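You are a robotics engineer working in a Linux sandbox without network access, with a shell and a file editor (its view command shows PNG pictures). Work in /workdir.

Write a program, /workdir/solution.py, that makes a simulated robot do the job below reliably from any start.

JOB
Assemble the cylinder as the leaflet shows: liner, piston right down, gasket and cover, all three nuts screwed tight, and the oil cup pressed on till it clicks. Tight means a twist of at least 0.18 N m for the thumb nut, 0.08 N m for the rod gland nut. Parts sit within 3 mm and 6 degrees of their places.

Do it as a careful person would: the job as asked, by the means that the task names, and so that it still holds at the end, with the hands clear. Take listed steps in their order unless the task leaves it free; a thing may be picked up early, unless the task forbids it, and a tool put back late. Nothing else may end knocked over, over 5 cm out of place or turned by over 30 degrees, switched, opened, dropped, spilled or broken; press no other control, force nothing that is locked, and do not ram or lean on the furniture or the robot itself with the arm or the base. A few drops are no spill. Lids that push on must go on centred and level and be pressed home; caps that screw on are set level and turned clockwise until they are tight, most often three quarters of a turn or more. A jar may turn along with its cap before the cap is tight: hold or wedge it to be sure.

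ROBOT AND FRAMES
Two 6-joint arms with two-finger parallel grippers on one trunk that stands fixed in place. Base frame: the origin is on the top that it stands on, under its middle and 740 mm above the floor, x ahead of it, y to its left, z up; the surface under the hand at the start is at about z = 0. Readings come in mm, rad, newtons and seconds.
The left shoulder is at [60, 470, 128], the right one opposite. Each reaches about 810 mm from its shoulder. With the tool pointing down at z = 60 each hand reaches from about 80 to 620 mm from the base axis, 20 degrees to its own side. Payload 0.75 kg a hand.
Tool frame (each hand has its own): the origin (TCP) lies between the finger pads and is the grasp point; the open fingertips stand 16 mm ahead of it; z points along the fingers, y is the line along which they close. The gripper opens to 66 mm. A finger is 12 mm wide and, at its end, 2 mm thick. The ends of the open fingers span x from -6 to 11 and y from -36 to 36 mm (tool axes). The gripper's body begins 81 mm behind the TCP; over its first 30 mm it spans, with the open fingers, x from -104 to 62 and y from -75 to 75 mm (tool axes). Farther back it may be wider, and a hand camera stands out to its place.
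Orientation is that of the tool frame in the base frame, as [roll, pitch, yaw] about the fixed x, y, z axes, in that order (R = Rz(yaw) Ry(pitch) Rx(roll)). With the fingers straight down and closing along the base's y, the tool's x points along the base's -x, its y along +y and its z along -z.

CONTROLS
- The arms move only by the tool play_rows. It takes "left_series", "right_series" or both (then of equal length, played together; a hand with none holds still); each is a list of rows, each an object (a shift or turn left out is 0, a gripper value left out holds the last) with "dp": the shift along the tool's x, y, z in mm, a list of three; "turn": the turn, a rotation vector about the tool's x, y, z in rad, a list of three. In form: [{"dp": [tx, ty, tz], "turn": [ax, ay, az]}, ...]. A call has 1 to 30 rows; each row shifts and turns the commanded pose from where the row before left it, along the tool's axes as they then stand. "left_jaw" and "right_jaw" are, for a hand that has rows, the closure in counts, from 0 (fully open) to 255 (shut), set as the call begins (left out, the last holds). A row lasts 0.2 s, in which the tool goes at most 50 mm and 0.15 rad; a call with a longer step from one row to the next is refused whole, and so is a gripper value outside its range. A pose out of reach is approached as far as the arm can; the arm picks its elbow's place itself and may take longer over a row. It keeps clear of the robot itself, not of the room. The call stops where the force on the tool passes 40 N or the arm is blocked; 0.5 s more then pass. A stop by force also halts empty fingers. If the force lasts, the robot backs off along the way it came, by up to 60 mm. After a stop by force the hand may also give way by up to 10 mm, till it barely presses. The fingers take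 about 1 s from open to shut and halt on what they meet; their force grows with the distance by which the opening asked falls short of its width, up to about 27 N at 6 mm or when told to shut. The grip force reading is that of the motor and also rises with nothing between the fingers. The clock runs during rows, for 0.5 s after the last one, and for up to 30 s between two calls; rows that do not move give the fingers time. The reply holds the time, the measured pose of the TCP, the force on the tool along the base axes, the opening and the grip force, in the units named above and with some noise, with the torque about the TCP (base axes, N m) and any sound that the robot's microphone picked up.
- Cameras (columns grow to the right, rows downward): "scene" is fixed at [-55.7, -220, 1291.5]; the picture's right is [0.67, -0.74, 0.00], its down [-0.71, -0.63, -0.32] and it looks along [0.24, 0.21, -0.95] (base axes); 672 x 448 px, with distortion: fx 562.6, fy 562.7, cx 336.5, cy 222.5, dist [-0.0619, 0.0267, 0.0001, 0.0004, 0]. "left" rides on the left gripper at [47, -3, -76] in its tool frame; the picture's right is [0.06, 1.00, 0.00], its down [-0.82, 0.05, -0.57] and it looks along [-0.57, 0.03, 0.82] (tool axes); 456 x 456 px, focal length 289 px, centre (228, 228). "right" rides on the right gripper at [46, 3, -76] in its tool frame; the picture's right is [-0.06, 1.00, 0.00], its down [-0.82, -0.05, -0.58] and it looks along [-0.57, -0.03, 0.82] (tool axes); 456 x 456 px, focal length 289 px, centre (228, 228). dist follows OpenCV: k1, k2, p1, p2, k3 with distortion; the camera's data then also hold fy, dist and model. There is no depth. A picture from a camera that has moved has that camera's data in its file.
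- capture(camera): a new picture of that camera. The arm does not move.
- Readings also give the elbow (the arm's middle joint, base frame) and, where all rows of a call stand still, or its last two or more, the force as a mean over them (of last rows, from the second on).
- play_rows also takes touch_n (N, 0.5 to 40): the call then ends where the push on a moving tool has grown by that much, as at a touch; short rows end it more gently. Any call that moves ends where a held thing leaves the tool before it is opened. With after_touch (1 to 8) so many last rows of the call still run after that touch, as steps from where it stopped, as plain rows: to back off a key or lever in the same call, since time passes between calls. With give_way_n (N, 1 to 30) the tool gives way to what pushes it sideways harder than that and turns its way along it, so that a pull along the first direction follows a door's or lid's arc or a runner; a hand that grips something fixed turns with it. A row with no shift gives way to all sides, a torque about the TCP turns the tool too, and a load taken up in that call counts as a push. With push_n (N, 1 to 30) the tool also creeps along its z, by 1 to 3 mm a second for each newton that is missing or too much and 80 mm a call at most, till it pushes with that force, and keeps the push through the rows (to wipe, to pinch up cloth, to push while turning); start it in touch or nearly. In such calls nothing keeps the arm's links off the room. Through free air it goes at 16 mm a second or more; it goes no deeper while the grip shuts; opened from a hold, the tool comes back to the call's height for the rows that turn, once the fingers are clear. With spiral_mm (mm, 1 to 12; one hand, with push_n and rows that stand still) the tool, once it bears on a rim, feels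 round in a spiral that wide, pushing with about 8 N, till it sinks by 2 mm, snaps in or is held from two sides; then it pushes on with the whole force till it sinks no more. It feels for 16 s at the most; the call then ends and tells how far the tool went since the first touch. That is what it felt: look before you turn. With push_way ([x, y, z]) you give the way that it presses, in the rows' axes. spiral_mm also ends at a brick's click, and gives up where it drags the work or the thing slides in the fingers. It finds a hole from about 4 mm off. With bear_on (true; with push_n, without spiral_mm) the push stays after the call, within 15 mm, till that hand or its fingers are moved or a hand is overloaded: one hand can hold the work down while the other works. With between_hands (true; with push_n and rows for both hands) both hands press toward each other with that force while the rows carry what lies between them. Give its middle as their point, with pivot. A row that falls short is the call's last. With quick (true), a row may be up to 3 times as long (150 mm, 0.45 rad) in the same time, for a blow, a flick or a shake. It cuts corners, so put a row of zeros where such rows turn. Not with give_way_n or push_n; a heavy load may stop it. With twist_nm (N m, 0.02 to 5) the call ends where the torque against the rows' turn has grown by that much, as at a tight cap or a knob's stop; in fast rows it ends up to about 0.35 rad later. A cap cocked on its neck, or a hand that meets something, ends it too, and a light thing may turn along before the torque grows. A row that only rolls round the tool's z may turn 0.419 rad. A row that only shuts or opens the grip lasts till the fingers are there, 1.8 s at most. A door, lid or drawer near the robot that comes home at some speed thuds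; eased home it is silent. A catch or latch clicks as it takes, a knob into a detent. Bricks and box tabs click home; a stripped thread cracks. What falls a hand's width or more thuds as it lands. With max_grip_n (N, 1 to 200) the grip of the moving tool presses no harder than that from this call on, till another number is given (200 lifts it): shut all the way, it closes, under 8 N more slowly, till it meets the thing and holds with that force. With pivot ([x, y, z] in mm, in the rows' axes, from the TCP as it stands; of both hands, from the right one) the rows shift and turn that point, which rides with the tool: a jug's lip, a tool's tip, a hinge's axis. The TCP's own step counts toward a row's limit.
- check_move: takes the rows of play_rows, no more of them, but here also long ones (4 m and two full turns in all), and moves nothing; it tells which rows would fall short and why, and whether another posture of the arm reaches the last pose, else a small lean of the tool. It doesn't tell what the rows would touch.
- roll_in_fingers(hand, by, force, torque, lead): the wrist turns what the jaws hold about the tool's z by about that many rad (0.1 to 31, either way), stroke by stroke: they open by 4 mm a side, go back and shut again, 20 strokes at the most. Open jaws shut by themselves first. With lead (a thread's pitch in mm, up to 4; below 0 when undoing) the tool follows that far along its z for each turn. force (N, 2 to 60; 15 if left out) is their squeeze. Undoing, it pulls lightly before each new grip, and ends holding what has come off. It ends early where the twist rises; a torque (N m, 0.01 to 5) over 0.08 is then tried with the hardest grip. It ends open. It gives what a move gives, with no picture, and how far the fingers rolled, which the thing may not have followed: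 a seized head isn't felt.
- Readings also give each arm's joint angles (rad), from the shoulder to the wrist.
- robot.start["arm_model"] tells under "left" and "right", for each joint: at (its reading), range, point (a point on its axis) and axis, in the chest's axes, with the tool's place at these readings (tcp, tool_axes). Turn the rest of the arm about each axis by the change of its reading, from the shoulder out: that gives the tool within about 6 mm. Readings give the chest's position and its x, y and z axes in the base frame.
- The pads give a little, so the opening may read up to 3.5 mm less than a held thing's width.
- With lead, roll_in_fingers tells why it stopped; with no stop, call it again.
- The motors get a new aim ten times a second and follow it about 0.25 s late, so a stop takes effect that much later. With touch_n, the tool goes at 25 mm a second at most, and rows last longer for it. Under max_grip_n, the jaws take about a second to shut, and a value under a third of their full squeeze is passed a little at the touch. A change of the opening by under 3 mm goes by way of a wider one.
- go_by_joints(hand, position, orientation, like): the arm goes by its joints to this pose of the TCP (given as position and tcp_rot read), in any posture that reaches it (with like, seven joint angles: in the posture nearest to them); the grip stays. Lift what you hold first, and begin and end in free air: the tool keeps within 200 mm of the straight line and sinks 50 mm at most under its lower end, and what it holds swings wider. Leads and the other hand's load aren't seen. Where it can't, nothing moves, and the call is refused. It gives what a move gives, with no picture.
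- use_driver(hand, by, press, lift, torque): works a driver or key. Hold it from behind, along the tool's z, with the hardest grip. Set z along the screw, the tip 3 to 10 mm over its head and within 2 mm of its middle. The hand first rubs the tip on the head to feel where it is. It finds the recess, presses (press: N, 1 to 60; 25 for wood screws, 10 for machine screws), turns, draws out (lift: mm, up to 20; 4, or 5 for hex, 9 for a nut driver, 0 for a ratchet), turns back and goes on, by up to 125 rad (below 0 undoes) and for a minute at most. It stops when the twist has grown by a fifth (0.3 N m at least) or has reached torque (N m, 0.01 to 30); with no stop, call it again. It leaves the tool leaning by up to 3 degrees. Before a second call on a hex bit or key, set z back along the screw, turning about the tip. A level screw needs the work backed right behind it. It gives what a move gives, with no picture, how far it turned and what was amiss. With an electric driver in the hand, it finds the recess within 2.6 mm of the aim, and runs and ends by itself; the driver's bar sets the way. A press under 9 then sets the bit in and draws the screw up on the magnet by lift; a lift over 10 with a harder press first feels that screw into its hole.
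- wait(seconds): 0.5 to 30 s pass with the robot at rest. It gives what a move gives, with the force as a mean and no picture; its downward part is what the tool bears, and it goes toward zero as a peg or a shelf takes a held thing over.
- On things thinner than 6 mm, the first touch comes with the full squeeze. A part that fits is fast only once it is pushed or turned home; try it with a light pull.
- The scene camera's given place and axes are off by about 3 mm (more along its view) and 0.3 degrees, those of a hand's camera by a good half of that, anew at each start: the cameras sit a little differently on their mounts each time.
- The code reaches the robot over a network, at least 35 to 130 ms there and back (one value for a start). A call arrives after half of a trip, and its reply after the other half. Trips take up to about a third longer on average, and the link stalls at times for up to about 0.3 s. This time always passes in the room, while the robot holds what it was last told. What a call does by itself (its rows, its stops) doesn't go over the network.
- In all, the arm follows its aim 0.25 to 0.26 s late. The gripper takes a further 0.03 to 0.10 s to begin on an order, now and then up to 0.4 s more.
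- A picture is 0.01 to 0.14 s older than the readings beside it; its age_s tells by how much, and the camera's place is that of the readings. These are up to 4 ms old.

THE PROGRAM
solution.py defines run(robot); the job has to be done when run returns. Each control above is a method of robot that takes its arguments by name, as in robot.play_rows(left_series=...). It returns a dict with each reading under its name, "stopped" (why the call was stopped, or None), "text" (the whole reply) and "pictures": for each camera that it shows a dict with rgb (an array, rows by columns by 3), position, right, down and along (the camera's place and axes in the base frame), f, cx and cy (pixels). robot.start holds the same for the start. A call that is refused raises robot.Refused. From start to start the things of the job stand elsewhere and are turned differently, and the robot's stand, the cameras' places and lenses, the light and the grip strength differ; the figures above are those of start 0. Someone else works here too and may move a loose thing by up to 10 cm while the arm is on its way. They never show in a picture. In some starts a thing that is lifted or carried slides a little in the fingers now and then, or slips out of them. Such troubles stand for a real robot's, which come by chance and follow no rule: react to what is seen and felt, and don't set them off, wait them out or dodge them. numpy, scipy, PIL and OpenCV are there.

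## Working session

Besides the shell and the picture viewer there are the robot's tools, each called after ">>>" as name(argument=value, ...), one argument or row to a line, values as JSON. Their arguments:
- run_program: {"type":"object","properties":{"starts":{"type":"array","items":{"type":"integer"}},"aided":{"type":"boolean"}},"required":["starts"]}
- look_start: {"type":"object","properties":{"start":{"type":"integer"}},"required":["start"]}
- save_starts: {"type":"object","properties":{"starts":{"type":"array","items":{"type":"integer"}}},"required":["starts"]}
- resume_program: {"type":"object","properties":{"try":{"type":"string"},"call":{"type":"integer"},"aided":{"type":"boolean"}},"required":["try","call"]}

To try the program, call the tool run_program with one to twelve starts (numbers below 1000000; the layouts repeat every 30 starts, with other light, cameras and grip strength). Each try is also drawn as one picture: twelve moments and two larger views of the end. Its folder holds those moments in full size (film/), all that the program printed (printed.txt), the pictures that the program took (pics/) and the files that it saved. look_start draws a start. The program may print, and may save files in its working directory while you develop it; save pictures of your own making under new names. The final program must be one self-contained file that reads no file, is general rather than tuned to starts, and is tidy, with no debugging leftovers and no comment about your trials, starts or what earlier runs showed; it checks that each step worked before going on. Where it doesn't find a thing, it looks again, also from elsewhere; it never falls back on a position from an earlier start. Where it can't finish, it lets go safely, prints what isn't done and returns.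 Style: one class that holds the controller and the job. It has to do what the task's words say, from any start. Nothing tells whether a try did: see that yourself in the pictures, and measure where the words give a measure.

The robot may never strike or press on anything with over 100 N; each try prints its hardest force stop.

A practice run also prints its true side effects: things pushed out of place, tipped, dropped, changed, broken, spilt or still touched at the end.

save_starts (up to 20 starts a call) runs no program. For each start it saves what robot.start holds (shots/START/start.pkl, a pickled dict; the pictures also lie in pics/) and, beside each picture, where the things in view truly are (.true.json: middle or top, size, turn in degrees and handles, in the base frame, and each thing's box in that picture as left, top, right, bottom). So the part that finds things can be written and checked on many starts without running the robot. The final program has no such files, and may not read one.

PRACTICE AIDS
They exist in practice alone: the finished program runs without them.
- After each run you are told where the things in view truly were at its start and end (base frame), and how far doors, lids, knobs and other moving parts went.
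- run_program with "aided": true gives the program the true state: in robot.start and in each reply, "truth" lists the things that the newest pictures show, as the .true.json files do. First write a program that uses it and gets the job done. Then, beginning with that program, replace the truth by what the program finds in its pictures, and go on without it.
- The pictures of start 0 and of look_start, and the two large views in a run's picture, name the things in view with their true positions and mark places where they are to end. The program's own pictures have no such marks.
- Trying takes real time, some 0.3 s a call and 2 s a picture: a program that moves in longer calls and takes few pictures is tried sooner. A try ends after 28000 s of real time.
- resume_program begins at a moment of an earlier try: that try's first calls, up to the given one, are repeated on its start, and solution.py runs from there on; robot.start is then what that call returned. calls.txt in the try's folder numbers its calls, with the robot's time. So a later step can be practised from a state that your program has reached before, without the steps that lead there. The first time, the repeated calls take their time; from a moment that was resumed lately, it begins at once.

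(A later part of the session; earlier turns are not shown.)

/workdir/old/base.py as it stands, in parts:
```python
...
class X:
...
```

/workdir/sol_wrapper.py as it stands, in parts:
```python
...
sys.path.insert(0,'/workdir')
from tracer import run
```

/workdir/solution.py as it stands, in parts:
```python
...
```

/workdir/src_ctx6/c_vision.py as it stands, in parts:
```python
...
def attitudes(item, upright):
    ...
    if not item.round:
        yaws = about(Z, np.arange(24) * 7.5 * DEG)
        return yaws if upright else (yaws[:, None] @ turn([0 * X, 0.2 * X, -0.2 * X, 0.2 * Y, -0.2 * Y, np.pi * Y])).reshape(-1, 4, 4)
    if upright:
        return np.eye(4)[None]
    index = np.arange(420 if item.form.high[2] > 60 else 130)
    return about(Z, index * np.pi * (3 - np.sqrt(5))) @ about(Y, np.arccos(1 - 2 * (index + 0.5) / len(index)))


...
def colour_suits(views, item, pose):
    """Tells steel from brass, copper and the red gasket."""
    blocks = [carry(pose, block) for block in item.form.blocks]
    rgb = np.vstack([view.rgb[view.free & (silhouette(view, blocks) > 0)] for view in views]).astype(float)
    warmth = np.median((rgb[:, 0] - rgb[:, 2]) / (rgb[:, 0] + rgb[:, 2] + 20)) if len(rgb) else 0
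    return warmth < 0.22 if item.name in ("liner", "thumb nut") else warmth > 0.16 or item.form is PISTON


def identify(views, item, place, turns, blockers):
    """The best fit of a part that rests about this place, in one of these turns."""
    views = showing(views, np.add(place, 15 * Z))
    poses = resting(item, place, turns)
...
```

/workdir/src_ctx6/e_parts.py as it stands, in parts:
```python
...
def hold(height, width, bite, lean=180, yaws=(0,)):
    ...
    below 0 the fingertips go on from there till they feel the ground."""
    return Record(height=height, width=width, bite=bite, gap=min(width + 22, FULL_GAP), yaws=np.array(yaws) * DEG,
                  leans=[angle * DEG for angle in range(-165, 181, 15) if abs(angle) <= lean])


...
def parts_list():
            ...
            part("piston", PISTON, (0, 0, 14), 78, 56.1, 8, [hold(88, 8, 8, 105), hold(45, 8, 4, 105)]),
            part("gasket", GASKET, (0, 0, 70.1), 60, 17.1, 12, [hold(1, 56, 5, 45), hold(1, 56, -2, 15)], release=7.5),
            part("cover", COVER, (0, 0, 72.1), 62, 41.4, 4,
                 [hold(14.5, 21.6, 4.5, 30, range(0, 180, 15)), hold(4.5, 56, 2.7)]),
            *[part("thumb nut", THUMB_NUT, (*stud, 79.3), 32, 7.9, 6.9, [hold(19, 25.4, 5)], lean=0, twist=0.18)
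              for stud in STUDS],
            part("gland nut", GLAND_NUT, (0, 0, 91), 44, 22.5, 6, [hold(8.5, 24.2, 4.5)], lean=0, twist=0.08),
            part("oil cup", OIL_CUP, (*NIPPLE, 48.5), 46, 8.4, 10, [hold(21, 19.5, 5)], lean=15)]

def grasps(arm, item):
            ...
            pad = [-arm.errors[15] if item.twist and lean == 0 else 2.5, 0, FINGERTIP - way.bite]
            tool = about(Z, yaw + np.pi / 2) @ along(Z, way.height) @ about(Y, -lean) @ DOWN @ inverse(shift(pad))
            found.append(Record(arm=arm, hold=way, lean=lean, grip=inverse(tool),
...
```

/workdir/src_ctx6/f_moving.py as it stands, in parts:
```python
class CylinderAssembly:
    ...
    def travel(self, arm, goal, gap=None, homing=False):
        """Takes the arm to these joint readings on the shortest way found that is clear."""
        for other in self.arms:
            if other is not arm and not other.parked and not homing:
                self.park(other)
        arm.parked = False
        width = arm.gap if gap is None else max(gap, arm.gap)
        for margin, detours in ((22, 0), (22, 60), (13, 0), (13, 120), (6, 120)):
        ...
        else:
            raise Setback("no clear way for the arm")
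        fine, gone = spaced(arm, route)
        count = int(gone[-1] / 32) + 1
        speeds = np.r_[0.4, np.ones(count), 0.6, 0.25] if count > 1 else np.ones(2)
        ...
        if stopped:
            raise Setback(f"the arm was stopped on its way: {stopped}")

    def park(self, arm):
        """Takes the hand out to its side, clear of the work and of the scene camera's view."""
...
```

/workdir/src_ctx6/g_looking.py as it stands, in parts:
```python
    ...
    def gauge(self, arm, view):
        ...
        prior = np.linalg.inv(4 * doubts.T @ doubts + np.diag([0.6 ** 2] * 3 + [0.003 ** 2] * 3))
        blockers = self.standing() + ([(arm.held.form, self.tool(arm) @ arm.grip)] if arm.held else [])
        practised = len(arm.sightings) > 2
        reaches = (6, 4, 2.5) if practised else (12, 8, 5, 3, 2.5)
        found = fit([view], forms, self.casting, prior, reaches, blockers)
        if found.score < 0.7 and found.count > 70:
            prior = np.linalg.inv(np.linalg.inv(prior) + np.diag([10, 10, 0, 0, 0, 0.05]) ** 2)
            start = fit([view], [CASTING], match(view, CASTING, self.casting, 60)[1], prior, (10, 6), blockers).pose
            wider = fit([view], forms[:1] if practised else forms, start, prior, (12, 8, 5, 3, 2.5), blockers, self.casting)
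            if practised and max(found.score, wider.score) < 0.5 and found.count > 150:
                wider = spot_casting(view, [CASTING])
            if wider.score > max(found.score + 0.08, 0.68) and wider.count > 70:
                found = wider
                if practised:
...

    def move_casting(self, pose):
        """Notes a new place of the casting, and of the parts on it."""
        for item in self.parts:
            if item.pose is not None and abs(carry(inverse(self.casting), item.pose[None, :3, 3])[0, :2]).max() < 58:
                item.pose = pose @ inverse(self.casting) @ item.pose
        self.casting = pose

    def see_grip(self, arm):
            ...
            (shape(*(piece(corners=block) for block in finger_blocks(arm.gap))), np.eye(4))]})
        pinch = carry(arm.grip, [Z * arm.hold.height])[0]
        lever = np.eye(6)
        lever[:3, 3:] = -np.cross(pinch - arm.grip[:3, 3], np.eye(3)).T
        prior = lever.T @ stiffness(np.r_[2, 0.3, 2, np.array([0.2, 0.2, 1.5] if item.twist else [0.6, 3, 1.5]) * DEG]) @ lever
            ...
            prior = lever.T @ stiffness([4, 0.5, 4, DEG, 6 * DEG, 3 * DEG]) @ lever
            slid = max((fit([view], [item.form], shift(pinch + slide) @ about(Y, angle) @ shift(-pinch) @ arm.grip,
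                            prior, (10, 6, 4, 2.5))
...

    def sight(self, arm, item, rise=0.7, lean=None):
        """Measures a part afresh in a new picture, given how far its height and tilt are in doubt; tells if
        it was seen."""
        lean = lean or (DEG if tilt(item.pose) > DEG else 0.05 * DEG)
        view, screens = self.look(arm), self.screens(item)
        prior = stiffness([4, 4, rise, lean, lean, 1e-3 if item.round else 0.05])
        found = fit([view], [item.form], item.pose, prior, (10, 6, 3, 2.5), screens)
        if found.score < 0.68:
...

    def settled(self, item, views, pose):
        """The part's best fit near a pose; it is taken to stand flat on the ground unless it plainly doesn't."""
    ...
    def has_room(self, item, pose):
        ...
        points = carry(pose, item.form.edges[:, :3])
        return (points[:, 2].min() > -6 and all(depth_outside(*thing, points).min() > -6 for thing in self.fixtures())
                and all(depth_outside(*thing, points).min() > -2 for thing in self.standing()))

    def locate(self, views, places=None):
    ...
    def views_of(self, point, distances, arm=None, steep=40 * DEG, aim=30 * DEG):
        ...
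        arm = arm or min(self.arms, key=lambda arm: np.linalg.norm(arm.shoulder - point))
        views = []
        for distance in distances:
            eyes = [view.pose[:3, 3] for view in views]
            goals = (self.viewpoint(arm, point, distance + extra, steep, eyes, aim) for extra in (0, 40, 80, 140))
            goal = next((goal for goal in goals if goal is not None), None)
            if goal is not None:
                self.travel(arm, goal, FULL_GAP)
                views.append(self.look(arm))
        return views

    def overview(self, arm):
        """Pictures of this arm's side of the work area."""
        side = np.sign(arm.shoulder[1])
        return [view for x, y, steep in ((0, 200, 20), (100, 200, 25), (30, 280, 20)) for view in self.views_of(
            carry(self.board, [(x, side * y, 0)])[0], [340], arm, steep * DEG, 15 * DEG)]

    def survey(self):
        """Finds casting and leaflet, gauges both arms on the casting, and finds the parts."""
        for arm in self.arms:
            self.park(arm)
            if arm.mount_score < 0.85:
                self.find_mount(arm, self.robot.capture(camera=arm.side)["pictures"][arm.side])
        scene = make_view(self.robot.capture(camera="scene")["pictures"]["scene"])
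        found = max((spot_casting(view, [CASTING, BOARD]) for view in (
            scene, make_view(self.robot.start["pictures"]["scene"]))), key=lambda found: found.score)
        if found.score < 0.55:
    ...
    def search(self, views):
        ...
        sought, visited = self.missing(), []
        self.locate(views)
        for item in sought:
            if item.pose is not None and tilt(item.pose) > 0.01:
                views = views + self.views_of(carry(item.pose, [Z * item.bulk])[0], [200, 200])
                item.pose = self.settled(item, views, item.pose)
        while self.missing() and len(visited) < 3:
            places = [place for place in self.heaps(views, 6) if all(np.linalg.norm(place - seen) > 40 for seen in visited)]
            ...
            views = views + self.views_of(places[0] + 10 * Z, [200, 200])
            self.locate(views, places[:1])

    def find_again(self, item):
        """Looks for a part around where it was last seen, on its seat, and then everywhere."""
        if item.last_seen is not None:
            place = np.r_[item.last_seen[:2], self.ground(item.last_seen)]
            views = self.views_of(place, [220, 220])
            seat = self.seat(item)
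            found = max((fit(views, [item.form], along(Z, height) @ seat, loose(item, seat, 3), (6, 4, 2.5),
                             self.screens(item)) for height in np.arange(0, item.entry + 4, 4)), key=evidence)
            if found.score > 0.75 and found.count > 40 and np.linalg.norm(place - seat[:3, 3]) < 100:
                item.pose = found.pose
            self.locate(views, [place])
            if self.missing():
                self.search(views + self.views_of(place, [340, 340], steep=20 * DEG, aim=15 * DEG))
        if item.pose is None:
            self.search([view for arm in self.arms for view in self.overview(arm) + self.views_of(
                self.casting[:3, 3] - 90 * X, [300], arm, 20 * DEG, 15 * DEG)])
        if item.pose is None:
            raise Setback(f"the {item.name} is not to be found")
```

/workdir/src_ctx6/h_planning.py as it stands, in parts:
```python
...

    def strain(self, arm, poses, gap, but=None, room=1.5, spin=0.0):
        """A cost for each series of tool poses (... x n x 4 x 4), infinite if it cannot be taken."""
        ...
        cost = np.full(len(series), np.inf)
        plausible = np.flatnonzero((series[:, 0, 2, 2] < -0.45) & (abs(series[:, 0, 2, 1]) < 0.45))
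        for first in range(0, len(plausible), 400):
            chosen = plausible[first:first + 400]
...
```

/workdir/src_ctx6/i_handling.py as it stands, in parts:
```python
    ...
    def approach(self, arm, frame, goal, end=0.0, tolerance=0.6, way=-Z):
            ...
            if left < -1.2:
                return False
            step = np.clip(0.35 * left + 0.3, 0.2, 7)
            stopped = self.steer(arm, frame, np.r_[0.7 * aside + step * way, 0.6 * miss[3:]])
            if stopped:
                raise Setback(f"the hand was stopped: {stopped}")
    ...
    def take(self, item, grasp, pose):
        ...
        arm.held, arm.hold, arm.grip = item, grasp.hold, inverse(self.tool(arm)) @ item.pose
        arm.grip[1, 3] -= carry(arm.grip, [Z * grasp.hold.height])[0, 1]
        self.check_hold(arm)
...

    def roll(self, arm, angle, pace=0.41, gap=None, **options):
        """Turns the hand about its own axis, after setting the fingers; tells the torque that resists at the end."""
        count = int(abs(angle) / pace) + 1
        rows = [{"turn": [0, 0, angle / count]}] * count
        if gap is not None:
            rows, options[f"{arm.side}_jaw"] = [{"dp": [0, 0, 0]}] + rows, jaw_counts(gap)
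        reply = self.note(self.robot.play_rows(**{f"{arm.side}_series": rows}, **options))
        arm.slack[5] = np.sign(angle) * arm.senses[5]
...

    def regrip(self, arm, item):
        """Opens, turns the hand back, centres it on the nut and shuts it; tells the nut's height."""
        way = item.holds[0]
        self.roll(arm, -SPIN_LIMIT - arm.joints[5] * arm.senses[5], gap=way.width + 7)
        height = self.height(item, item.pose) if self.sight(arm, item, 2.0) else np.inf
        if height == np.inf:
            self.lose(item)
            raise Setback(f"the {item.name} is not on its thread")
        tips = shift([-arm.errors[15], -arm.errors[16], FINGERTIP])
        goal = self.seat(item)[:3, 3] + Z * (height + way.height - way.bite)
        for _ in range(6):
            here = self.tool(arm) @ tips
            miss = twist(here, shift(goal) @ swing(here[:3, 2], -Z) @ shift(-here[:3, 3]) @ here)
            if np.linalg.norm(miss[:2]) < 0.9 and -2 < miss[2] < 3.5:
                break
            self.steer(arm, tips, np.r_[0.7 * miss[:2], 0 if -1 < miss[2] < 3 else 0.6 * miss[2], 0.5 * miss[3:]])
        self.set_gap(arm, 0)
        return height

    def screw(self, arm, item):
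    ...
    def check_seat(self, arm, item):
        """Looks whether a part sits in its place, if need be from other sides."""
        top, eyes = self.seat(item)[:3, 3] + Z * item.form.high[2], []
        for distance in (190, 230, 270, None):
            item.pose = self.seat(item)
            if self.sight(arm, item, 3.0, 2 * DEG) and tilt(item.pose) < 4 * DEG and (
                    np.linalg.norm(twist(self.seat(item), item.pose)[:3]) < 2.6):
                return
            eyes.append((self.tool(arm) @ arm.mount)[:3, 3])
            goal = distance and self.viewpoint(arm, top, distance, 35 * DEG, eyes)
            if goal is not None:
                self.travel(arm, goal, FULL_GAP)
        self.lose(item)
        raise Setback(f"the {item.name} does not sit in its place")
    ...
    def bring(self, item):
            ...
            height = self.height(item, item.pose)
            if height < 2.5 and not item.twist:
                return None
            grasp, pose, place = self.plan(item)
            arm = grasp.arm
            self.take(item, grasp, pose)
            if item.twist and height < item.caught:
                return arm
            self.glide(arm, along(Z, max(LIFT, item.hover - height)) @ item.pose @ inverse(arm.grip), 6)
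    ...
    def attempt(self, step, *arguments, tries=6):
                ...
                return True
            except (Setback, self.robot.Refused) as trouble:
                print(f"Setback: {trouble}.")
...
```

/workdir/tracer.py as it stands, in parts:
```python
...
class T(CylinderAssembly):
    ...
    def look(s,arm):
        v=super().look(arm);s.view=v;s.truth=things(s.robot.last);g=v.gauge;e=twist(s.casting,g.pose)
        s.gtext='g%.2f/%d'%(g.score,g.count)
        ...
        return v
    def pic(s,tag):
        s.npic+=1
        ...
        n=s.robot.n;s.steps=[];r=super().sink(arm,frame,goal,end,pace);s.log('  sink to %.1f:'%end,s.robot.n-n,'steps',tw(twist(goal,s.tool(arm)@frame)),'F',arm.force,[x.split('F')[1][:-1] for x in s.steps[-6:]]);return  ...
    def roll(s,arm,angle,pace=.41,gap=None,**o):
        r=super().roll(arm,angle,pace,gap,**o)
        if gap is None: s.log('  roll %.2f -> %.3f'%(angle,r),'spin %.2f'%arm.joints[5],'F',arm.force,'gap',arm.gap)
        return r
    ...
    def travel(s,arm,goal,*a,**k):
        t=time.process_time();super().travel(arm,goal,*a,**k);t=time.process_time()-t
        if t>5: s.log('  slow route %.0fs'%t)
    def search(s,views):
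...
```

```bash
cd /workdir && cat > e1.py <<'E'
from ed import sub
sub('src/c_vision.py',
('''        yaws = about(Z, np.arange(24) * 7.5 * DEG)
        return yaws if upright else (yaws[:, None] @ turn([0 * X, 0.2 * X, -0.2 * X, 0.2 * Y, -0.2 * Y, np.pi * Y])).reshape(-1, 4, 4)
''','''        yaws = about(Z, np.arange(24) * 7.5 * DEG)
        tilts = [about(Y, np.array([0, 14, -14, 35, -35, 62, -62, 138, -138, 160, -160, 180]) * DEG),
                 about(X, np.array([14, -14, 35, -35, 60, -60, 158, -158]) * DEG)]
        return yaws if upright else (yaws[:, None] @ np.vstack(tilts)).reshape(-1, 4, 4)
'''),
('''    return about(Z, index * np.pi * (3 - np.sqrt(5))) @ about(Y, np.arccos(1 - 2 * (index + 0.5) / len(index)))
''','''    return about(Z, index * np.pi * (3 - np.sqrt(5))) @ about(Y, np.arccos(np.linspace(1, -1, len(index))))
'''),
('''    """Tells steel from brass, copper and the red gasket."""
''','''    """Tells steel from brass and bronze, and these from the red gasket."""
'''),
('''    rgb = np.vstack([view.rgb[view.free & (silhouette(view, blocks) > 0)] for view in views]).astype(float)
    warmth = np.median((rgb[:, 0] - rgb[:, 2]) / (rgb[:, 0] + rgb[:, 2] + 20)) if len(rgb) else 0
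    return warmth < 0.22 if item.name in ("liner", "thumb nut") else warmth > 0.16 or item.form is PISTON
''','''    rgb = np.vstack([view.rgb[view.free & (silhouette(view, blocks) > 0)] for view in views])
    if not len(rgb) or item.form is PISTON:
        return len(rgb) > 0
    red, green, blue = rgb.T.astype(float)
    warmth = np.median((red - blue) / (red + blue + 20))
    is_red = np.median((green - blue) / (abs(red - blue) + 5)) < 0.33
    return warmth < 0.22 if item.form in (LINER, THUMB_NUT) else warmth > 0.16 and is_red == (item.form is GASKET)
'''.replace('item.form in (LINER, THUMB_NUT)','item.name in ("liner", "thumb nut")')))
sub('src/e_parts.py',
('''    return Record(height=height, width=width, bite=bite, gap=min(width + 22, FULL_GAP), yaws=np.array(yaws) * DEG,
                  leans=[angle * DEG for angle in range(-165, 181, 15) if abs(angle) <= lean])
''','''    return Record(frame=along(Z, height) @ about(Z, np.pi / 2), height=height, width=width, bite=bite,
                  gap=min(width + 22, FULL_GAP), yaws=np.array(yaws) * DEG,
                  leans=[angle * DEG for angle in range(-165, 181, 15) if abs(angle) <= lean])


def pinch(thickness):
    """The hold on a plate's long side, across its thickness."""
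    way = hold(0, thickness, 5, 75, (0, 180))
    way.frame = shift([21, 0, thickness / 2]) @ about(Y, np.pi / 2) @ about(Z, np.pi / 2)
    return way
'''),
('''            part("gasket", GASKET, (0, 0, 70.1), 60, 17.1, 12, [hold(1, 56, 5, 45), hold(1, 56, -2, 15)], release=7.5),
''','''            part("gasket", GASKET, (0, 0, 70.1), 60, 17.1, 12,
                 [hold(1, 56, 5, 45), hold(1, 56, -2, 15), pinch(2)], release=7.5),
'''),
('hold(4.5, 56, 2.7)]','hold(4.5, 56, 2.7), pinch(6.7)]'),
('[hold(8.5, 24.2, 4.5)]','[hold(10, 24.2, 4.5)]'),
('tool = about(Z, yaw + np.pi / 2) @ along(Z, way.height) @ about(Y, -lean)','tool = way.frame @ about(Z, yaw) @ about(Y, -lean)'))
sub('src/h_planning.py',
('''    def strain(self, arm, poses, gap, but=None, room=1.5, spin=0.0):''','''    def strain(self, arm, poses, gap, but=None, room=1.5, spin=0.0):'''),
('''        plausible = np.flatnonzero((series[:, 0, 2, 2] < -0.45) & (abs(series[:, 0, 2, 1]) < 0.45))
''','''        slant = 0.45 if but is None or but.round else 0.8
        plausible = np.flatnonzero((series[:, 0, 2, 2] < -0.45) & (abs(series[:, 0, 2, 1]) < slant))
'''))
sub('src/f_moving.py',
('''        """Takes the arm to these joint readings on the shortest way found that is clear."""
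        for other in self.arms:''','''        """Takes the arm to these joint readings."""
        if not self.try_travel(arm, goal, gap, homing):
            raise Setback("no clear way for the arm")

    def try_travel(self, arm, goal, gap, homing=False):
        """Takes the arm to these joint readings on the shortest way found that is clear; tells if there is one."""
        for other in self.arms:'''),
('''        arm.parked = False
        width =''','''        width ='''),
('''        else:
            raise Setback("no clear way for the arm")
        fine, gone''','''        else:
            return False
        arm.parked = False
        fine, gone'''),
('''            raise Setback(f"the arm was stopped on its way: {stopped}")
''','''            raise Setback(f"the arm was stopped on its way: {stopped}")
        return True
'''))
sub('src/g_looking.py',
('''        blockers = self.standing() + ([(arm.held.form, self.tool(arm) @ arm.grip)] if arm.held else [])
        practised = len(arm.sightings) > 2
        reaches = (6, 4, 2.5) if practised else (12, 8, 5, 3, 2.5)
        found = fit([view], forms, self.casting, prior, reaches, blockers)
        if found.score < 0.7 and found.count > 70:
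            prior = np.linalg.inv(np.linalg.inv(prior) + np.diag([10, 10, 0, 0, 0, 0.05]) ** 2)
            start = fit([view], [CASTING], match(view, CASTING, self.casting, 60)[1], prior, (10, 6), blockers).pose
            wider = fit([view], forms[:1] if practised else forms, start, prior, (12, 8, 5, 3, 2.5), blockers, self.casting)
            if practised and max(found.score, wider.score) < 0.5 and found.count > 150:
                wider = spot_casting(view, [CASTING])
            if wider.score > max(found.score + 0.08, 0.68) and wider.count > 70:
''','''        held = [(arm.held.form, self.tool(arm) @ arm.grip)] if arm.held else []
        practised = len(arm.sightings) > 2
        reaches = (6, 4, 2.5) if practised else (12, 8, 5, 3, 2.5)
        found = fit([view], forms, self.casting, prior, reaches, self.standing() + held)
        if found.score < 0.7 and found.count > 70:
            prior = np.linalg.inv(np.linalg.inv(prior) + np.diag([10, 10, 0, 0, 0, 0.05]) ** 2)
            astray = practised and found.score < 0.55
            tries = [match(view, CASTING, self.casting @ about(Z, yaw * DEG), 60)
                     for yaw in (range(-56, 57, 7) if astray else [0])]
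            starts = [pose for _, pose in sorted(tries, key=lambda t: -t[0])[:3]]
            if astray and found.count > 150:
                starts.append(getattr(spot_casting(view, [CASTING]), "pose", self.casting))
            fits = []
            for start in starts:
                blockers = held + [(form, self.carried(pose, start)) for form, pose in self.standing()]
                start = fit([view], [CASTING], start, prior, (10, 6), blockers).pose
                fits.append(fit([view], forms[:1] if practised else forms, start, prior, (12, 8, 5, 3, 2.5),
                                blockers, self.casting))
            wider = max(fits, key=evidence)
            if wider.score > max(found.score + 0.08, 0.68) and wider.count > 70:
'''),
('''    def move_casting(self, pose):
        """Notes a new place of the casting, and of the parts on it."""
        for item in self.parts:
            if item.pose is not None and abs(carry(inverse(self.casting), item.pose[None, :3, 3])[0, :2]).max() < 58:
                item.pose = pose @ inverse(self.casting) @ item.pose
        self.casting = pose
''','''    def carried(self, pose, casting):
        """A part's pose once the casting has been pushed to a new place."""
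        local = inverse(self.casting) @ pose
        return casting @ local if abs(local[:2, 3]).max() < 58 else pose

    def move_casting(self, pose):
        """Notes a new place of the casting, and of the parts on it."""
        for item in self.parts:
            if item.pose is not None:
                item.pose = self.carried(item.pose, pose)
        self.casting = pose
'''),
('''        pinch = carry(arm.grip, [Z * arm.hold.height])[0]
''','''        pads = (arm.grip @ arm.hold.frame)[:3, 3]
'''),
('np.cross(pinch - arm.grip','np.cross(pads - arm.grip'),
('shift(pinch + slide) @ about(Y, angle) @ shift(-pinch)','shift(pads + slide) @ about(Y, angle) @ shift(-pads)'),
('''    def sight(self, arm, item, rise=0.7, lean=None):
        """Measures a part afresh in a new picture, given how far its height and tilt are in doubt; tells if
        it was seen."""
        lean = lean or (DEG if tilt(item.pose) > DEG else 0.05 * DEG)
        view, screens = self.look(arm), self.screens(item)
        prior = stiffness([4, 4, rise, lean, lean, 1e-3 if item.round else 0.05])
''','''    def sight(self, arm, item, rise=0.7):
        """Measures a part afresh in a new picture, given how far its height is in doubt; tells if it was seen."""
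        lean = DEG if tilt(item.pose) > DEG else 0.05 * DEG
        view, screens = self.look(arm), self.screens(item)
        prior = stiffness([4, 4, rise] + [np.inf] * 3) + stiffness(
            [np.inf] * 3 + [lean, lean, 1e-3 if item.round else 0.05], item.pose)
'''),
('''    def settled(self, item, views, pose):''','''    def on_seat(self, item, views):
        """The best fit of a part over its seat, as high as it may be caught; the lowest where they fit alike."""
        seat, screens = self.seat(item), self.screens(item)
        prior = stiffness([0.4, 0.4, 0.4, DEG, DEG, 1e-3 if item.round else DEG])
        fits = [fit(views, [item.form], along(Z, height) @ seat, prior, (6, 4, 2.5), screens)
                for height in np.arange(0, item.entry + 4, 2.5)]
        best = max(fits, key=evidence)
        return fits[0] if fits[0].count > 15 and fits[0].score > best.score - 0.05 else best

    def settled(self, item, views, pose):'''),
('''        return (points[:, 2].min() > -6 and all(depth_outside(*thing, points).min() > -6 for thing in self.fixtures())
                and all(depth_outside(*thing, points).min() > -2 for thing in self.standing()))
''','''        middle = (pose @ along(Z, item.bulk))[None, :3, 3]
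        return (points[:, 2].min() > -6 and all(depth_outside(*thing, points).min() > -6 for thing in self.fixtures())
                and all(depth_outside(*thing, points).min() > -2 and depth_outside(*thing, middle) > 4
                        for thing in self.standing()))
'''),
('''            goal = next((goal for goal in goals if goal is not None), None)
            if goal is not None:
                self.travel(arm, goal, FULL_GAP)
                views.append(self.look(arm))
''','''            if any(goal is not None and self.try_travel(arm, goal, FULL_GAP) for goal in goals):
                views.append(self.look(arm))
'''),
('''        self.locate(views)
        for item in sought:
            if item.pose is not None and tilt(item.pose) > 0.01:
                views = views + self.views_of(carry(item.pose, [Z * item.bulk])[0], [200, 200])
                item.pose = self.settled(item, views, item.pose)
        while''','''        self.locate(views)
        while'''),
('''            self.locate(views, places[:1])

''','''            self.locate(views, places[:1])
        for item in sought:
            if item.pose is not None and tilt(item.pose) > 0.01:
                self.examine(item, views)

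    def examine(self, item, views):
        """Looks at a part closely, and tries every way in which it may lie there."""
        middle = carry(item.pose, [Z * item.bulk])[0]
        views, screens = showing(views + self.views_of(middle, [200, 200]), middle), self.screens(item)
        own = fit(views, [item.form], item.pose, loose(item, item.pose, 4), (5, 3, 2.5), screens)
        other = identify(views, item, np.r_[middle[:2], self.ground(middle)], attitudes(item, False), screens)
        item.pose = self.settled(item, views, (other if evidence(other) > 1.1 * evidence(own) else own).pose)

'''),
('''        if item.last_seen is not None:
            place = np.r_[item.last_seen[:2], self.ground(item.last_seen)]
            views = self.views_of(place, [220, 220])
            seat = self.seat(item)
            found = max((fit(views, [item.form], along(Z, height) @ seat, loose(item, seat, 3), (6, 4, 2.5),
                             self.screens(item)) for height in np.arange(0, item.entry + 4, 4)), key=evidence)
            if found.score > 0.75 and found.count > 40 and np.linalg.norm(place - seat[:3, 3]) < 100:
                item.pose = found.pose
            self.locate(views, [place])
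            if self.missing():
                self.search(views + self.views_of(place, [340, 340], steep=20 * DEG, aim=15 * DEG))
        if item.pose is None:
            self.search([view for arm in self.arms for view in self.overview(arm) + self.views_of(
                self.casting[:3, 3] - 90 * X, [300], arm, 20 * DEG, 15 * DEG)])
        if item.pose is None:
            raise Setback(f"the {item.name} is not to be found")
''','''        views = []
        if item.last_seen is not None:
            place = np.r_[item.last_seen[:2], self.ground(item.last_seen)]
            views = self.views_of(place, [220, 220])
            found = self.on_seat(item, views)
            if found.score > 0.75 and found.count > 40 and np.linalg.norm(place - self.seat(item)[:3, 3]) < 100:
                item.pose = found.pose
                return
            self.locate(views, [place])
            if item.pose is None:
                views += self.views_of(place, [340, 340], steep=20 * DEG, aim=15 * DEG)
                self.locate(views)
        if item.pose is None:
            views += [view for arm in self.arms for view in self.overview(arm) + self.views_of(
                self.casting[:3, 3] - 90 * X, [300], arm, 20 * DEG, 15 * DEG)]
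            self.search(views)
        elif len(views) > 2 or tilt(item.pose) > 0.01 or item.last_seen[2] > item.pose[2, 3] + 10:
            self.examine(item, views)
        if item.pose is None:
            ledge = carry(self.casting @ about(Z, np.arange(8) * np.pi / 4), [45 * X])[:, 0]
            self.locate(views + [view for arm in self.arms for view in self.views_of(
                self.casting[:3, 3] + 30 * Z, [230, 230], arm)], [np.r_[spot[:2], self.ground(spot)] for spot in ledge])
        if item.pose is None:
            raise Setback(f"the {item.name} is not to be found")
'''))
sub('src/i_handling.py',
('carry(arm.grip, [Z * grasp.hold.height])[0, 1]','(arm.grip @ grasp.hold.frame)[1, 3]'),
('''    def roll(self, arm, angle, pace=0.41, gap=None, **options):
        """Turns the hand about its own axis, after setting the fingers; tells the torque that resists at the end."""
        count = int(abs(angle) / pace) + 1
        rows = [{"turn": [0, 0, angle / count]}] * count
        if gap is not None:
            rows, options[f"{arm.side}_jaw"] = [{"dp": [0, 0, 0]}] + rows, jaw_counts(gap)
''','''    def roll(self, arm, angle, pace=0.41, **options):
        """Turns the hand about its own axis; tells the torque that resists at the end."""
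        count = int(abs(angle) / pace) + 1
        rows = [{"turn": [0, 0, angle / count]}] * count
'''),
('''    def regrip(self, arm, item):
        """Opens, turns the hand back, centres it on the nut and shuts it; tells the nut's height."""
        way = item.holds[0]
        self.roll(arm, -SPIN_LIMIT - arm.joints[5] * arm.senses[5], gap=way.width + 7)
        height = self.height(item, item.pose) if self.sight(arm, item, 2.0) else np.inf
        if height == np.inf:
            self.lose(item)
            raise Setback(f"the {item.name} is not on its thread")
        tips = shift([-arm.errors[15], -arm.errors[16], FINGERTIP])
        goal = self.seat(item)[:3, 3] + Z * (height + way.height - way.bite)
''','''    def centre_on(self, arm, item):
        """Centres the open fingers on a nut that is on its thread."""
        tips = shift([-arm.errors[15], -arm.errors[16], FINGERTIP])
        goal = np.r_[self.seat(item)[:2, 3], item.pose[2, 3] + item.holds[0].height - item.holds[0].bite]
'''),
('''-2 < miss[2] < 3.5:
                break
            self.steer(arm, tips, np.r_[0.7 * miss[:2], 0 if -1 < miss[2] < 3 else 0.6 * miss[2], 0.5 * miss[3:]])
        self.set_gap(arm, 0)
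        return height
''','''-2 < miss[2] < 3:
                break
            self.steer(arm, tips, np.r_[0.7 * miss[:2], 0 if -1 < miss[2] < 2.5 else 0.6 * miss[2], 0.5 * miss[3:]])

    def regrip(self, arm, item):
        """Opens, turns the hand back and shuts it on the nut again; tells the nut's height."""
        self.set_gap(arm, item.holds[0].width + 6.5)
        for _ in range(3):
            self.centre_on(arm, item)
            torque = self.roll(arm, -SPIN_LIMIT - arm.joints[5] * arm.senses[5], twist_nm=0.1)
            height = self.height(item, item.pose) if self.sight(arm, item, 2.0) else np.inf
            if height == np.inf:
                self.lose(item)
                raise Setback(f"the {item.name} is not on its thread")
            if torque < np.inf:
                break
        self.centre_on(arm, item)
        self.set_gap(arm, 0)
        return height
'''),
('''        top, eyes = self.seat(item)[:3, 3] + Z * item.form.high[2], []
        for distance in (190, 230, 270, None):
            item.pose = self.seat(item)
            if self.sight(arm, item, 3.0, 2 * DEG) and tilt(item.pose) < 4 * DEG and (
                    np.linalg.norm(twist(self.seat(item), item.pose)[:3]) < 2.6):
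                return
            eyes.append((self.tool(arm) @ arm.mount)[:3, 3])
            goal = distance and self.viewpoint(arm, top, distance, 35 * DEG, eyes)
            if goal is not None:
                self.travel(arm, goal, FULL_GAP)
''','''        item.pose, views = self.seat(item), [self.look(arm)]
        for distances in ([190, 230], [270, 200], []):
            found = self.on_seat(item, views)
            miss = np.linalg.norm(twist(self.seat(item), found.pose)[:3])
            if found.score > 0.64 and found.count > 15 and miss < 2.8 and tilt(found.pose) < 4 * DEG:
                item.pose = found.pose
                return
            views += self.views_of(self.seat(item)[:3, 3] + Z * item.form.high[2], distances, arm, 35 * DEG)
'''),
('except (Setback, self.robot.Refused)','except (Setback, ValueError, self.robot.Refused)'))
sub('tracer.py',
('''    def roll(s,arm,angle,pace=.41,gap=None,**o):
        r=super().roll(arm,angle,pace,gap,**o)
        if gap is None: s.log(''','''    def centre_on(s,arm,item):
        n=s.robot.n;tips=shift([-arm.errors[15], -arm.errors[16], FINGERTIP]);way=item.holds[0]
        f=lambda:((s.tool(arm)@tips)[:3,3]-np.r_[s.seat(item)[:2,3],item.pose[2,3]+way.height-way.bite]).round(1)
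        a=f();super().centre_on(arm,item)
        if s.robot.n>n: s.log('  centre',a,'->',f(),s.robot.n-n)
    def on_seat(s,item,views):
        f=super().on_seat(item,views);s.log('  on seat %.2f/%d'%(f.score,f.count),len(views),tw(twist(s.seat(item),f.pose)),s.err(item,f.pose),s.pic('seat'));return f
    def examine(s,item,views):
        old=item.pose;super().examine(item,views);s.log('  examine',item.name,tw(twist(old,item.pose)),s.err(item,item.pose),s.pic('examine'))
    def locate(s,views,places=None):
        t=time.process_time();sought=s.missing();super().locate(views,places)
        if len(sought)==1: s.log('  locate %.0fs'%(time.process_time()-t),len(views),places and len(places),[(p.name,None if p.pose is None else (p.pose[:3,3].round(),round(tilt(p.pose)/DEG))) for p in sought])
    def roll(s,arm,angle,pace=.41,**o):
        r=super().roll(arm,angle,pace,**o)
        if angle>0 or r==np.inf: s.log('''),
('''    def travel(s,arm,goal,*a,**k):
        t=time.process_time();super().travel(arm,goal,*a,**k);t=time.process_time()-t
        if t>5: s.log('  slow route %.0fs'%t)
''','''    def try_travel(s,arm,goal,*a,**k):
        t=time.process_time();r=super().try_travel(arm,goal,*a,**k);t=time.process_time()-t
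        if t>5 or not r: s.log('  slow route %.0fs'%t,r,arm.side,(arm.joints/DEG).round(),(goal/DEG).round())
        return r
'''),
('''s.view=v;s.truth=things(s.robot.last);''','''s.view=v;s.truth=things(s.robot.last);s.keep(arm,v);'''),
('''    def pic(s,tag):''','''    def keep(s,arm,v):
        with open('views.pkl','ab') as f: pickle.dump(dict(n=s.robot.n,side=arm.side,pose=v.pose,joints=v.joints,focal=v.focal,centre=v.centre,free=np.packbits(v.free),png=cv2.imencode('.png',v.rgb)[1],casting=s.casting,truth=s.truth),f)
    def pic(s,tag):'''))
E
python3 e1.py && python3 build.py && python3 -c "import core" && df -h /workdir | tail -1 && du -sh runs
```

```text
/dev/vda        252G  3.8G   78G   5% /
2.1G	runs
```

```bash
cd /workdir && python3 - <<'E'
from ed import sub
sub('src/g_looking.py',('along(Z, height) @ seat, prior, (6, 4, 2.5), screens)','along(Z, height) @ seat, prior, (8, 5, 3, 2.5), screens)'))
sub('src/i_handling.py',
('''            if height < 2.5 and not item.twist:
                return None
''','''            made_fast = item.twist or item.form is OIL_CUP and "snap" not in self.heard
            if height < 2.5 and not made_fast:
                return None
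'''),
('''            if item.twist and height < item.caught:
''','''            if made_fast and height < item.caught:
'''))
E
python3 build.py; cat > t19.py <<'E'
from t13 import *
import glob,re
def views_run(run,s,tags):
    """views of the overlay pictures with these numbers"""
    pics=sorted(glob.glob(run+'/pics/*_left.png')+glob.glob(run+'/pics/*_right.png'));pics=[p for p in pics if '/000_' not in p]
    out=[]
    for k in tags:
        d=cv2.resize(cv2.imread(run+'/d%03d.jpg'%k),(57,57),interpolation=cv2.INTER_AREA).astype(float)
        p=min(pics,key=lambda p:abs(cv2.resize(cv2.imread(p),(57,57),interpolation=cv2.INTER_AREA)-d).mean())
        arm=s.arms['right' in p];c=json.load(open(run+'/pics/000_%s.json'%arm.side))
        sg=1 if arm.side=='left' else -1
        m=shift([47,-3,-76] if sg>0 else [46,3,-76]);R=np.array([[.06*sg,1,0],[-.82,.05*sg,-.57],[-.57,.03*sg,.82]]).T;u,_,v=np.linalg.svd(R);m[:3,:3]=u@v
        arm.read_mount=m;v=viewof(s,arm,p[:-4],66)
        f=fit([v],[CASTING],s.casting,stiffness([5,5,5,.03,.03,.03]),(14,8,5,3,2.5),s.standing())
        v.pose=s.casting@inverse(f.pose)@v.pose;v.g=f.score;out.append(v)
    return out
for run in sorted(glob.glob('runs/028_*')):
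    log=open(run+'/log.txt').read().splitlines();states=sorted(glob.glob(run+'/state_*.pkl'),key=lambda p:int(p.split('_')[-1][:-4]));out=[]
    for i,l in enumerate(log):
        if 'DONE' in l or 'does not sit' in l and len(out)<1:
            j=max(k for k in range(i) if '=== part' in log[k]);part=int(log[j].split()[-1]);s=load(run+'/state_%s.pkl'%log[j].split()[0][1:])
            first=max(k for k in range(i) if 'sight' not in log[k] and 'weak' not in log[k])
            tags=[int(log[k].split()[-1][1:]) for k in range(first,i) if 'sight' in log[k]]
            if not tags: continue
            item=s.parts[part];item.pose=s.seat(item)
            for v in views_run(run,s,tags):
                f=s.on_seat(item,[v]);e=twist(s.seat(item),f.pose);out.append('%s%d %.2f/%d %.1f,%.1f'%('' if v.g>.7 else '?',part,f.score,f.count,np.hypot(*e[:2]),e[2]))
    print(run[9:],' | '.join(out))
E
python3 t19.py
```

```text
start10 0 0.92/72 0.1,-0.4 | 1 0.88/32 0.1,0.1 | 1 0.88/32 0.0,0.0 | 2 0.87/126 0.3,-0.4 | 3 0.83/147 0.5,0.1 | 4 0.92/59 0.3,-0.3 | 5 0.90/59 0.6,-0.5 | 6 0.89/55 1.4,-0.6 | 7 0.89/44 1.2,-0.3
start2 0 0.91/72 0.2,-0.3 | 1 0.86/32 0.2,0.0 | 2 0.89/118 0.1,-0.4 | 3 0.83/134 0.3,-0.0 | 4 0.85/59 1.9,0.1 | 5 0.78/59 1.4,-0.2 | 6 0.76/55 1.1,0.0 | 6 0.81/56 0.1,0.1 | 7 0.75/54 0.2,0.3 | 7 0.81/60 0.4,0.1 | 7 0.71/61 0.1,-0.1
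start34 0 0.92/72 0.1,-0.2 | 1 0.86/32 0.1,0.0 | 2 0.89/118 0.4,-0.4 | 3 0.78/151 0.2,0.4 | 4 0.84/58 0.1,-0.2 | 5 0.78/58 0.2,-0.1 | 6 0.73/54 1.5,-0.2 | 7 0.84/46 0.3,0.1
start35 0 0.92/72 0.1,-0.3 | 1 0.91/32 0.2,0.0 | 2 0.91/124 0.2,-0.7 | 3 0.88/146 0.7,-0.2 | 4 0.75/59 0.6,0.1 | 5 0.91/58 0.8,-0.6 | 6 0.87/54 1.2,-0.5 | 7 0.82/55 0.3,0.1
start36 0 0.93/72 0.2,-0.3 | 1 0.79/32 0.1,0.1 | ?2 0.88/118 0.1,-0.7
start38 0 0.89/72 0.2,0.1 | 1 0.83/32 0.1,0.1
start39 0 0.90/72 0.1,-0.4 | 1 0.88/32 0.1,0.0 | 2 0.88/117 0.5,-0.2 | 3 0.81/149 0.5,-0.3 | 4 0.88/58 0.1,0.0 | 5 0.83/59 0.5,-0.5 | 6 0.84/55 0.7,-0.4 | 7 0.88/41 0.2,0.2
start42 0 0.82/72 0.2,-0.5 | 0 0.85/72 0.1,-0.4 | 0 0.94/72 0.0,-0.2 | 0 0.81/72 0.3,0.2
start49 0 0.91/72 0.1,-0.2 | 1 0.90/32 0.3,0.1 | 1 0.90/32 0.0,0.0 | 2 0.89/125 0.1,-0.3 | 3 0.79/151 0.4,-0.2 | 4 0.68/59 0.8,0.2 | 5 0.86/58 0.6,-0.5 | 6 0.81/54 2.3,-0.0 | 7 0.77/54 0.2,0.2
start52 0 0.90/72 0.2,-0.4 | 1 0.86/32 0.0,0.1 | 2 0.90/127 0.2,-0.5 | 3 0.82/151 0.2,-0.1 | 4 0.90/59 0.2,-0.3 | 5 0.89/58 0.3,-0.3 | 6 0.85/55 2.3,-0.9 | 7 0.87/46 0.7,0.2
start57 0 0.91/72 0.0,-0.2 | 1 0.92/32 0.1,0.1 | 2 0.88/127 0.2,-0.3 | 3 0.83/158 0.3,-0.0 | 4 0.83/59 1.5,0.1 | 5 0.86/58 0.3,-0.2 | 6 0.84/55 3.1,-0.1 | 7 0.75/54 0.2,0.3
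start7 0 0.87/72 0.1,-0.5 | 0 0.93/72 0.1,-0.4 | 0 0.80/72 0.2,0.1 | 0 0.74/72 0.1,0.0 | 1 0.92/36 0.4,7.5 | 1 0.82/30 0.1,0.0 | 2 0.88/127 0.3,-0.3 | 3 0.77/150 0.2,-0.1 | 4 0.77/59 1.3,0.5 | 5 0.57/59 1.4,-0.2
```

```bash
cd /workdir && grep -B8 "DONE piston" runs/028_start7/log.txt | cut -c1-170;  grep -B5 "DONE piston" runs/028_start49/log.txt | cut -c1-170; grep -h "sink to -3.0" -A1 runs/028_*/log.txt | grep -B1 -E "caught" | grep -E "1[0-9] steps" | cut -c1-150
```

```text
#189 277   grip 0.80/97 g0.82/204 [0.01 -0.01 -0.08 | 0.02 -0.04 0.00] gap 7.0 vs truth [ 0.2 -0.2  2.3] T1/2 d17
#194 281   approach 58.1 True 5 steps [0.42 0.05 -1.20 | 1.50 0.45 0.18] F [ 0.4 -0.2  0.4]
#200 286   sink to 50.1: 6 steps [-0.05 -0.38 49.90 | 1.39 0.42 0.02] F [-0.6  0.1  3.9] ['3', '4', '3', '4', '4', '4']
#202 287   grip 0.79/96 g0.83/202 [0.29 0.01 -1.23 | -0.00 -0.26 0.00] gap 7.0 vs truth [-0.8 -0.2  3.6] T1/2 d18
#215 300   sink to -3.0: 13 steps [0.38 -1.94 3.76 | -1.09 -0.59 -0.03] F [-0.3 -2.5 15.4] ['3', '3', '2', '3', '10', '15']
#215 300   caught True [ 0.38 -1.94  3.76]
#220 305   sight True ['0.91/34'] g0.83/262 [-1.60 2.12 5.26 | 0.32 0.13 0.00] vs truth [-0.5  0.8  5. ] T0/0 d19
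#223 310   sight True ['0.82/30'] g0.82/336 [0.02 0.55 0.11 | 0.24 -0.61 0.00] vs truth [ 0.5 -0.7 -0.1] T1/0 d20
#223 310 DONE piston
#177 227   grip 0.83/104 g0.84/214 [0.10 0.13 -0.86 | -0.14 -0.25 -0.03] gap 7.2 vs truth [-0.6  1.1  3.1] T1/0 d17
#192 242   sink to -3.0: 15 steps [0.65 -2.29 3.07 | -3.07 -1.28 0.02] F [-2.2  4.7 11.1] ['1', '-1', '0', '2', '6', '11']
#192 242   caught True [ 0.65 -2.29  3.07]
#197 248   sight True ['0.90/34'] g0.85/264 [-1.53 0.99 2.45 | 0.34 0.56 -0.00] vs truth [-1.   0.7  2.2] T1/0 d18
#200 254   sight True ['0.90/32'] g0.83/336 [0.49 0.60 -0.14 | 0.63 -0.57 0.00] vs truth [-0.   0.  -0.4] T1/0 d19
#200 254 DONE piston
#199 295   sink to -3.0: 14 steps [0.94 -3.39 3.22 | -3.34 -0.87 -0.10] F [  2.5 -11.2  11.1] ['2', '2', '2', '2', '7', '11']
#332 468   sink to -3.0: 10 steps [0.18 -0.39 -0.29 | 0.06 -0.30 -0.17] F [ 1.2 -5.1 10.9] ['1', '2', '-0', '2', '4', '11']
#200 272   sink to -3.0: 14 steps [2.03 -3.10 2.19 | -2.91 -1.97 0.08] F [ 5.8 -7.4  8.4] ['1', '1', '1', '2', '4', '8']
#329 412   sink to -3.0: 11 steps [0.08 0.10 -0.23 | 1.92 1.30 0.04] F [ 2.9 -4.4  8.4] ['1', '-2', '0', '5', '8', '8']
#186 267   sink to -3.0: 16 steps [1.27 -3.33 2.45 | -3.07 -1.37 -0.14] F [ 2.3 -6.5  9.3] ['0', '1', '3', '5', '7', '9']
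#177 234   sink to -3.0: 13 steps [0.47 -1.62 2.27 | -0.32 -0.26 0.10] F [ 3.2 -7.  10.2] ['2', '3', '2', '2', '3', '10']
#329 402   sink to -3.0: 13 steps [-0.27 0.01 0.29 | 1.68 0.54 -0.22] F [-2.3  7.4 10.2] ['0', '-2', '3', '3', '7', '10']
#222 286   sink to -3.0: 18 steps [2.22 -2.88 1.55 | -3.72 -1.94 0.23] F [  4.5 -11.    9.9] ['2', '5', '5', '7', '6', '10']
#173 232   sink to -3.0: 19 steps [1.09 -1.56 2.67 | -1.24 -0.54 -0.03] F [-3.5  7.6  9.7] ['6', '7', '6', '5', '7', '10']
#190 262   sink to -3.0: 19 steps [0.44 -1.43 1.75 | -1.62 -0.63 -0.12] F [-4.1  9.2 11.2] ['3', '6', '7', '4', '7', '11']
#325 397   sink to -3.0: 19 steps [-0.08 0.06 -0.36 | 0.05 0.04 -0.05] F [-3.7 10.3  8.6] ['1', '0', '4', '5', '8', '9']
#192 242   sink to -3.0: 15 steps [0.65 -2.29 3.07 | -3.07 -1.28 0.02] F [-2.2  4.7 11.1] ['1', '-1', '0', '2', '6', '11']
#303 360   sink to -3.0: 11 steps [0.40 -0.59 -0.10 | -0.22 -0.25 0.07] F [ 0.8 -2.  12.3] ['2', '-0', '0', '5', '6', '12']
#238 327   sink to -3.0: 15 steps [1.34 -3.47 2.88 | -4.48 -1.67 0.08] F [ 3.8 -9.6  9.4] ['2', '1', '2', '2', '7', '9']
#368 460   sink to -3.0: 12 steps [0.11 -0.25 -0.30 | -0.37 -0.07 0.04] F [  3.1 -13.    8.6] ['-1', '-0', '0', '3', '8', '9']
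#166 241   sink to -3.0: 14 steps [1.62 -2.25 2.35 | -3.50 -1.57 -0.03] F [ 3.9 -9.4  9.1] ['2', '2', '2', '2', '2', '9']
#276 361   sink to -3.0: 10 steps [0.21 -0.30 0.22 | -0.07 -0.05 0.12] F [ 0.9 -1.4  9. ] ['2', '0', '1', '2', '2', '9']
#215 300   sink to -3.0: 13 steps [0.38 -1.94 3.76 | -1.09 -0.59 -0.03] F [-0.3 -2.5 15.4] ['3', '3', '2', '3', '10', '15']
#331 419   sink to -3.0: 10 steps [0.42 0.02 0.02 | 0.01 -0.09 0.01] F [ 0.9 -2.8 11.3] ['2', '2', '2', '2', '2', '11']
```

```bash
cd /workdir && cat > dropper.py <<'E'
"""practice harness: lets each part fall once on its way, to exercise the search and the new grips"""
from tracer import *
class Enough(Exception): pass
class D(T):
    only=None
    def insert(s,arm,item):
        f=s.see_grip(arm)
        costs=s.fit_costs(item,Record(arm=arm,hold=arm.hold,grip=arm.grip,lean=0))
        if costs.min()==np.inf or item.twist and tilt(DOWN@arm.grip)>4*DEG: raise Setback('askew')
        if s.dropped: raise Enough
        s.dropped=True;rng=s.rng
        goal=solve(arm,along(Z,item.hover)@s.seat(item)@item.spins[costs.argmin()]@inverse(arm.grip))
        for margin,detours in((22,0),(22,60),(13,0),(13,120),(6,120)):
            route=s.find_route(arm,goal,arm.gap,margin,detours)
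            if route is not None: break
        fine,gone=spaced(arm,route);P=resampled(fine,gone,np.linspace(0,gone[-1],int(gone[-1]/32)+3)[1:])
        xy=(true_pose(arm,P)@arm.grip)[:,:2,3];far=np.linalg.norm(xy-s.casting[:2,3],axis=1)>(50 if item.seat[2]>71 else 0)
        k=rng.integers(1,max(far.sum(),2))
        s.follow(arm,P[:k]);s.log('DROP at',(s.tool(arm)@arm.grip)[:3,3].round(),'casting',s.casting[:3,3].round())
        s.follow(arm,P[k:k+2],gap=min(arm.hold.width+12,66));raise Setback('dropped')
    def find_again(s,item):
        try: super().find_again(item)
        finally:
            s.log('  truly',[(t['centre'],t['tilt'],t['yaw']) for t in s.alltruth.get(item.name,{}).values()],'found',None if item.pose is None else (carry(item.pose,[Z*item.form.high[2]/2])[0].round(),round(tilt(item.pose)/DEG)))
    def look(s,arm):
        v=super().look(arm)
        for k,t in enumerate(s.truth):
            if t['name'] in NAMES:
                d=s.alltruth.setdefault(NAMES[t['name']],{})
                if 'thumb' not in t['name']: d[0]=t
                else:
                    d[tuple(np.round(np.array(t['centre'])/8))]=t
                    while len(d)>3: d.pop(next(iter(d)))
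        return v
    def exercise(s,item):
        s.save('%d'%[p is item for p in s.parts].index(True))
        try: s.bring(item);s.result='fell into place'
        except Enough: s.result='ok'
    def run(s):
        s.alltruth={};s.rng=np.random.default_rng(int(s.robot.start['pictures']['scene']['rgb'].sum())%100000)
        s.attempt(s.survey,tries=2)
        for k in s.only or s.rng.permutation(8):
            item=s.all[k] if hasattr(s,'all') else setattr(s,'all',list(s.parts)) or s.all[k]
            s.dropped=False;n=s.robot.n;ok=s.attempt(s.exercise,item,tries=4)
            s.log('RESULT',item.name,s.result if ok else 'FAILED',s.robot.n-n,'calls')
            if ok and s.result=='ok': s.attempt(s.recover,tries=2)
            if item.pose is None and ok: s.attempt(s.find_again,item,tries=1)
            if item.pose is None: s.parts=[p for p in s.parts if p is not item]
        s.log('end')
def run(robot):
    import contextlib
    with open('log.txt','w') as f, contextlib.redirect_stdout(f):
        try:
            j=D(robot)
            if os.path.exists('/workdir/only.txt'): j.only=[int(k) for k in open('/workdir/only.txt').read().split()]
            j.run()
        except Exception: traceback.print_exc(file=f)
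    lines=open('log.txt').read().splitlines()
    print('; '.join([l.split('RESULT')[-1][:90] for l in lines if any(k in l for k in('RESULT','Error'))]))
E
sed 's/from tracer/from dropper/' sol_wrapper.py > solution.py
```

```text
(no output)
```

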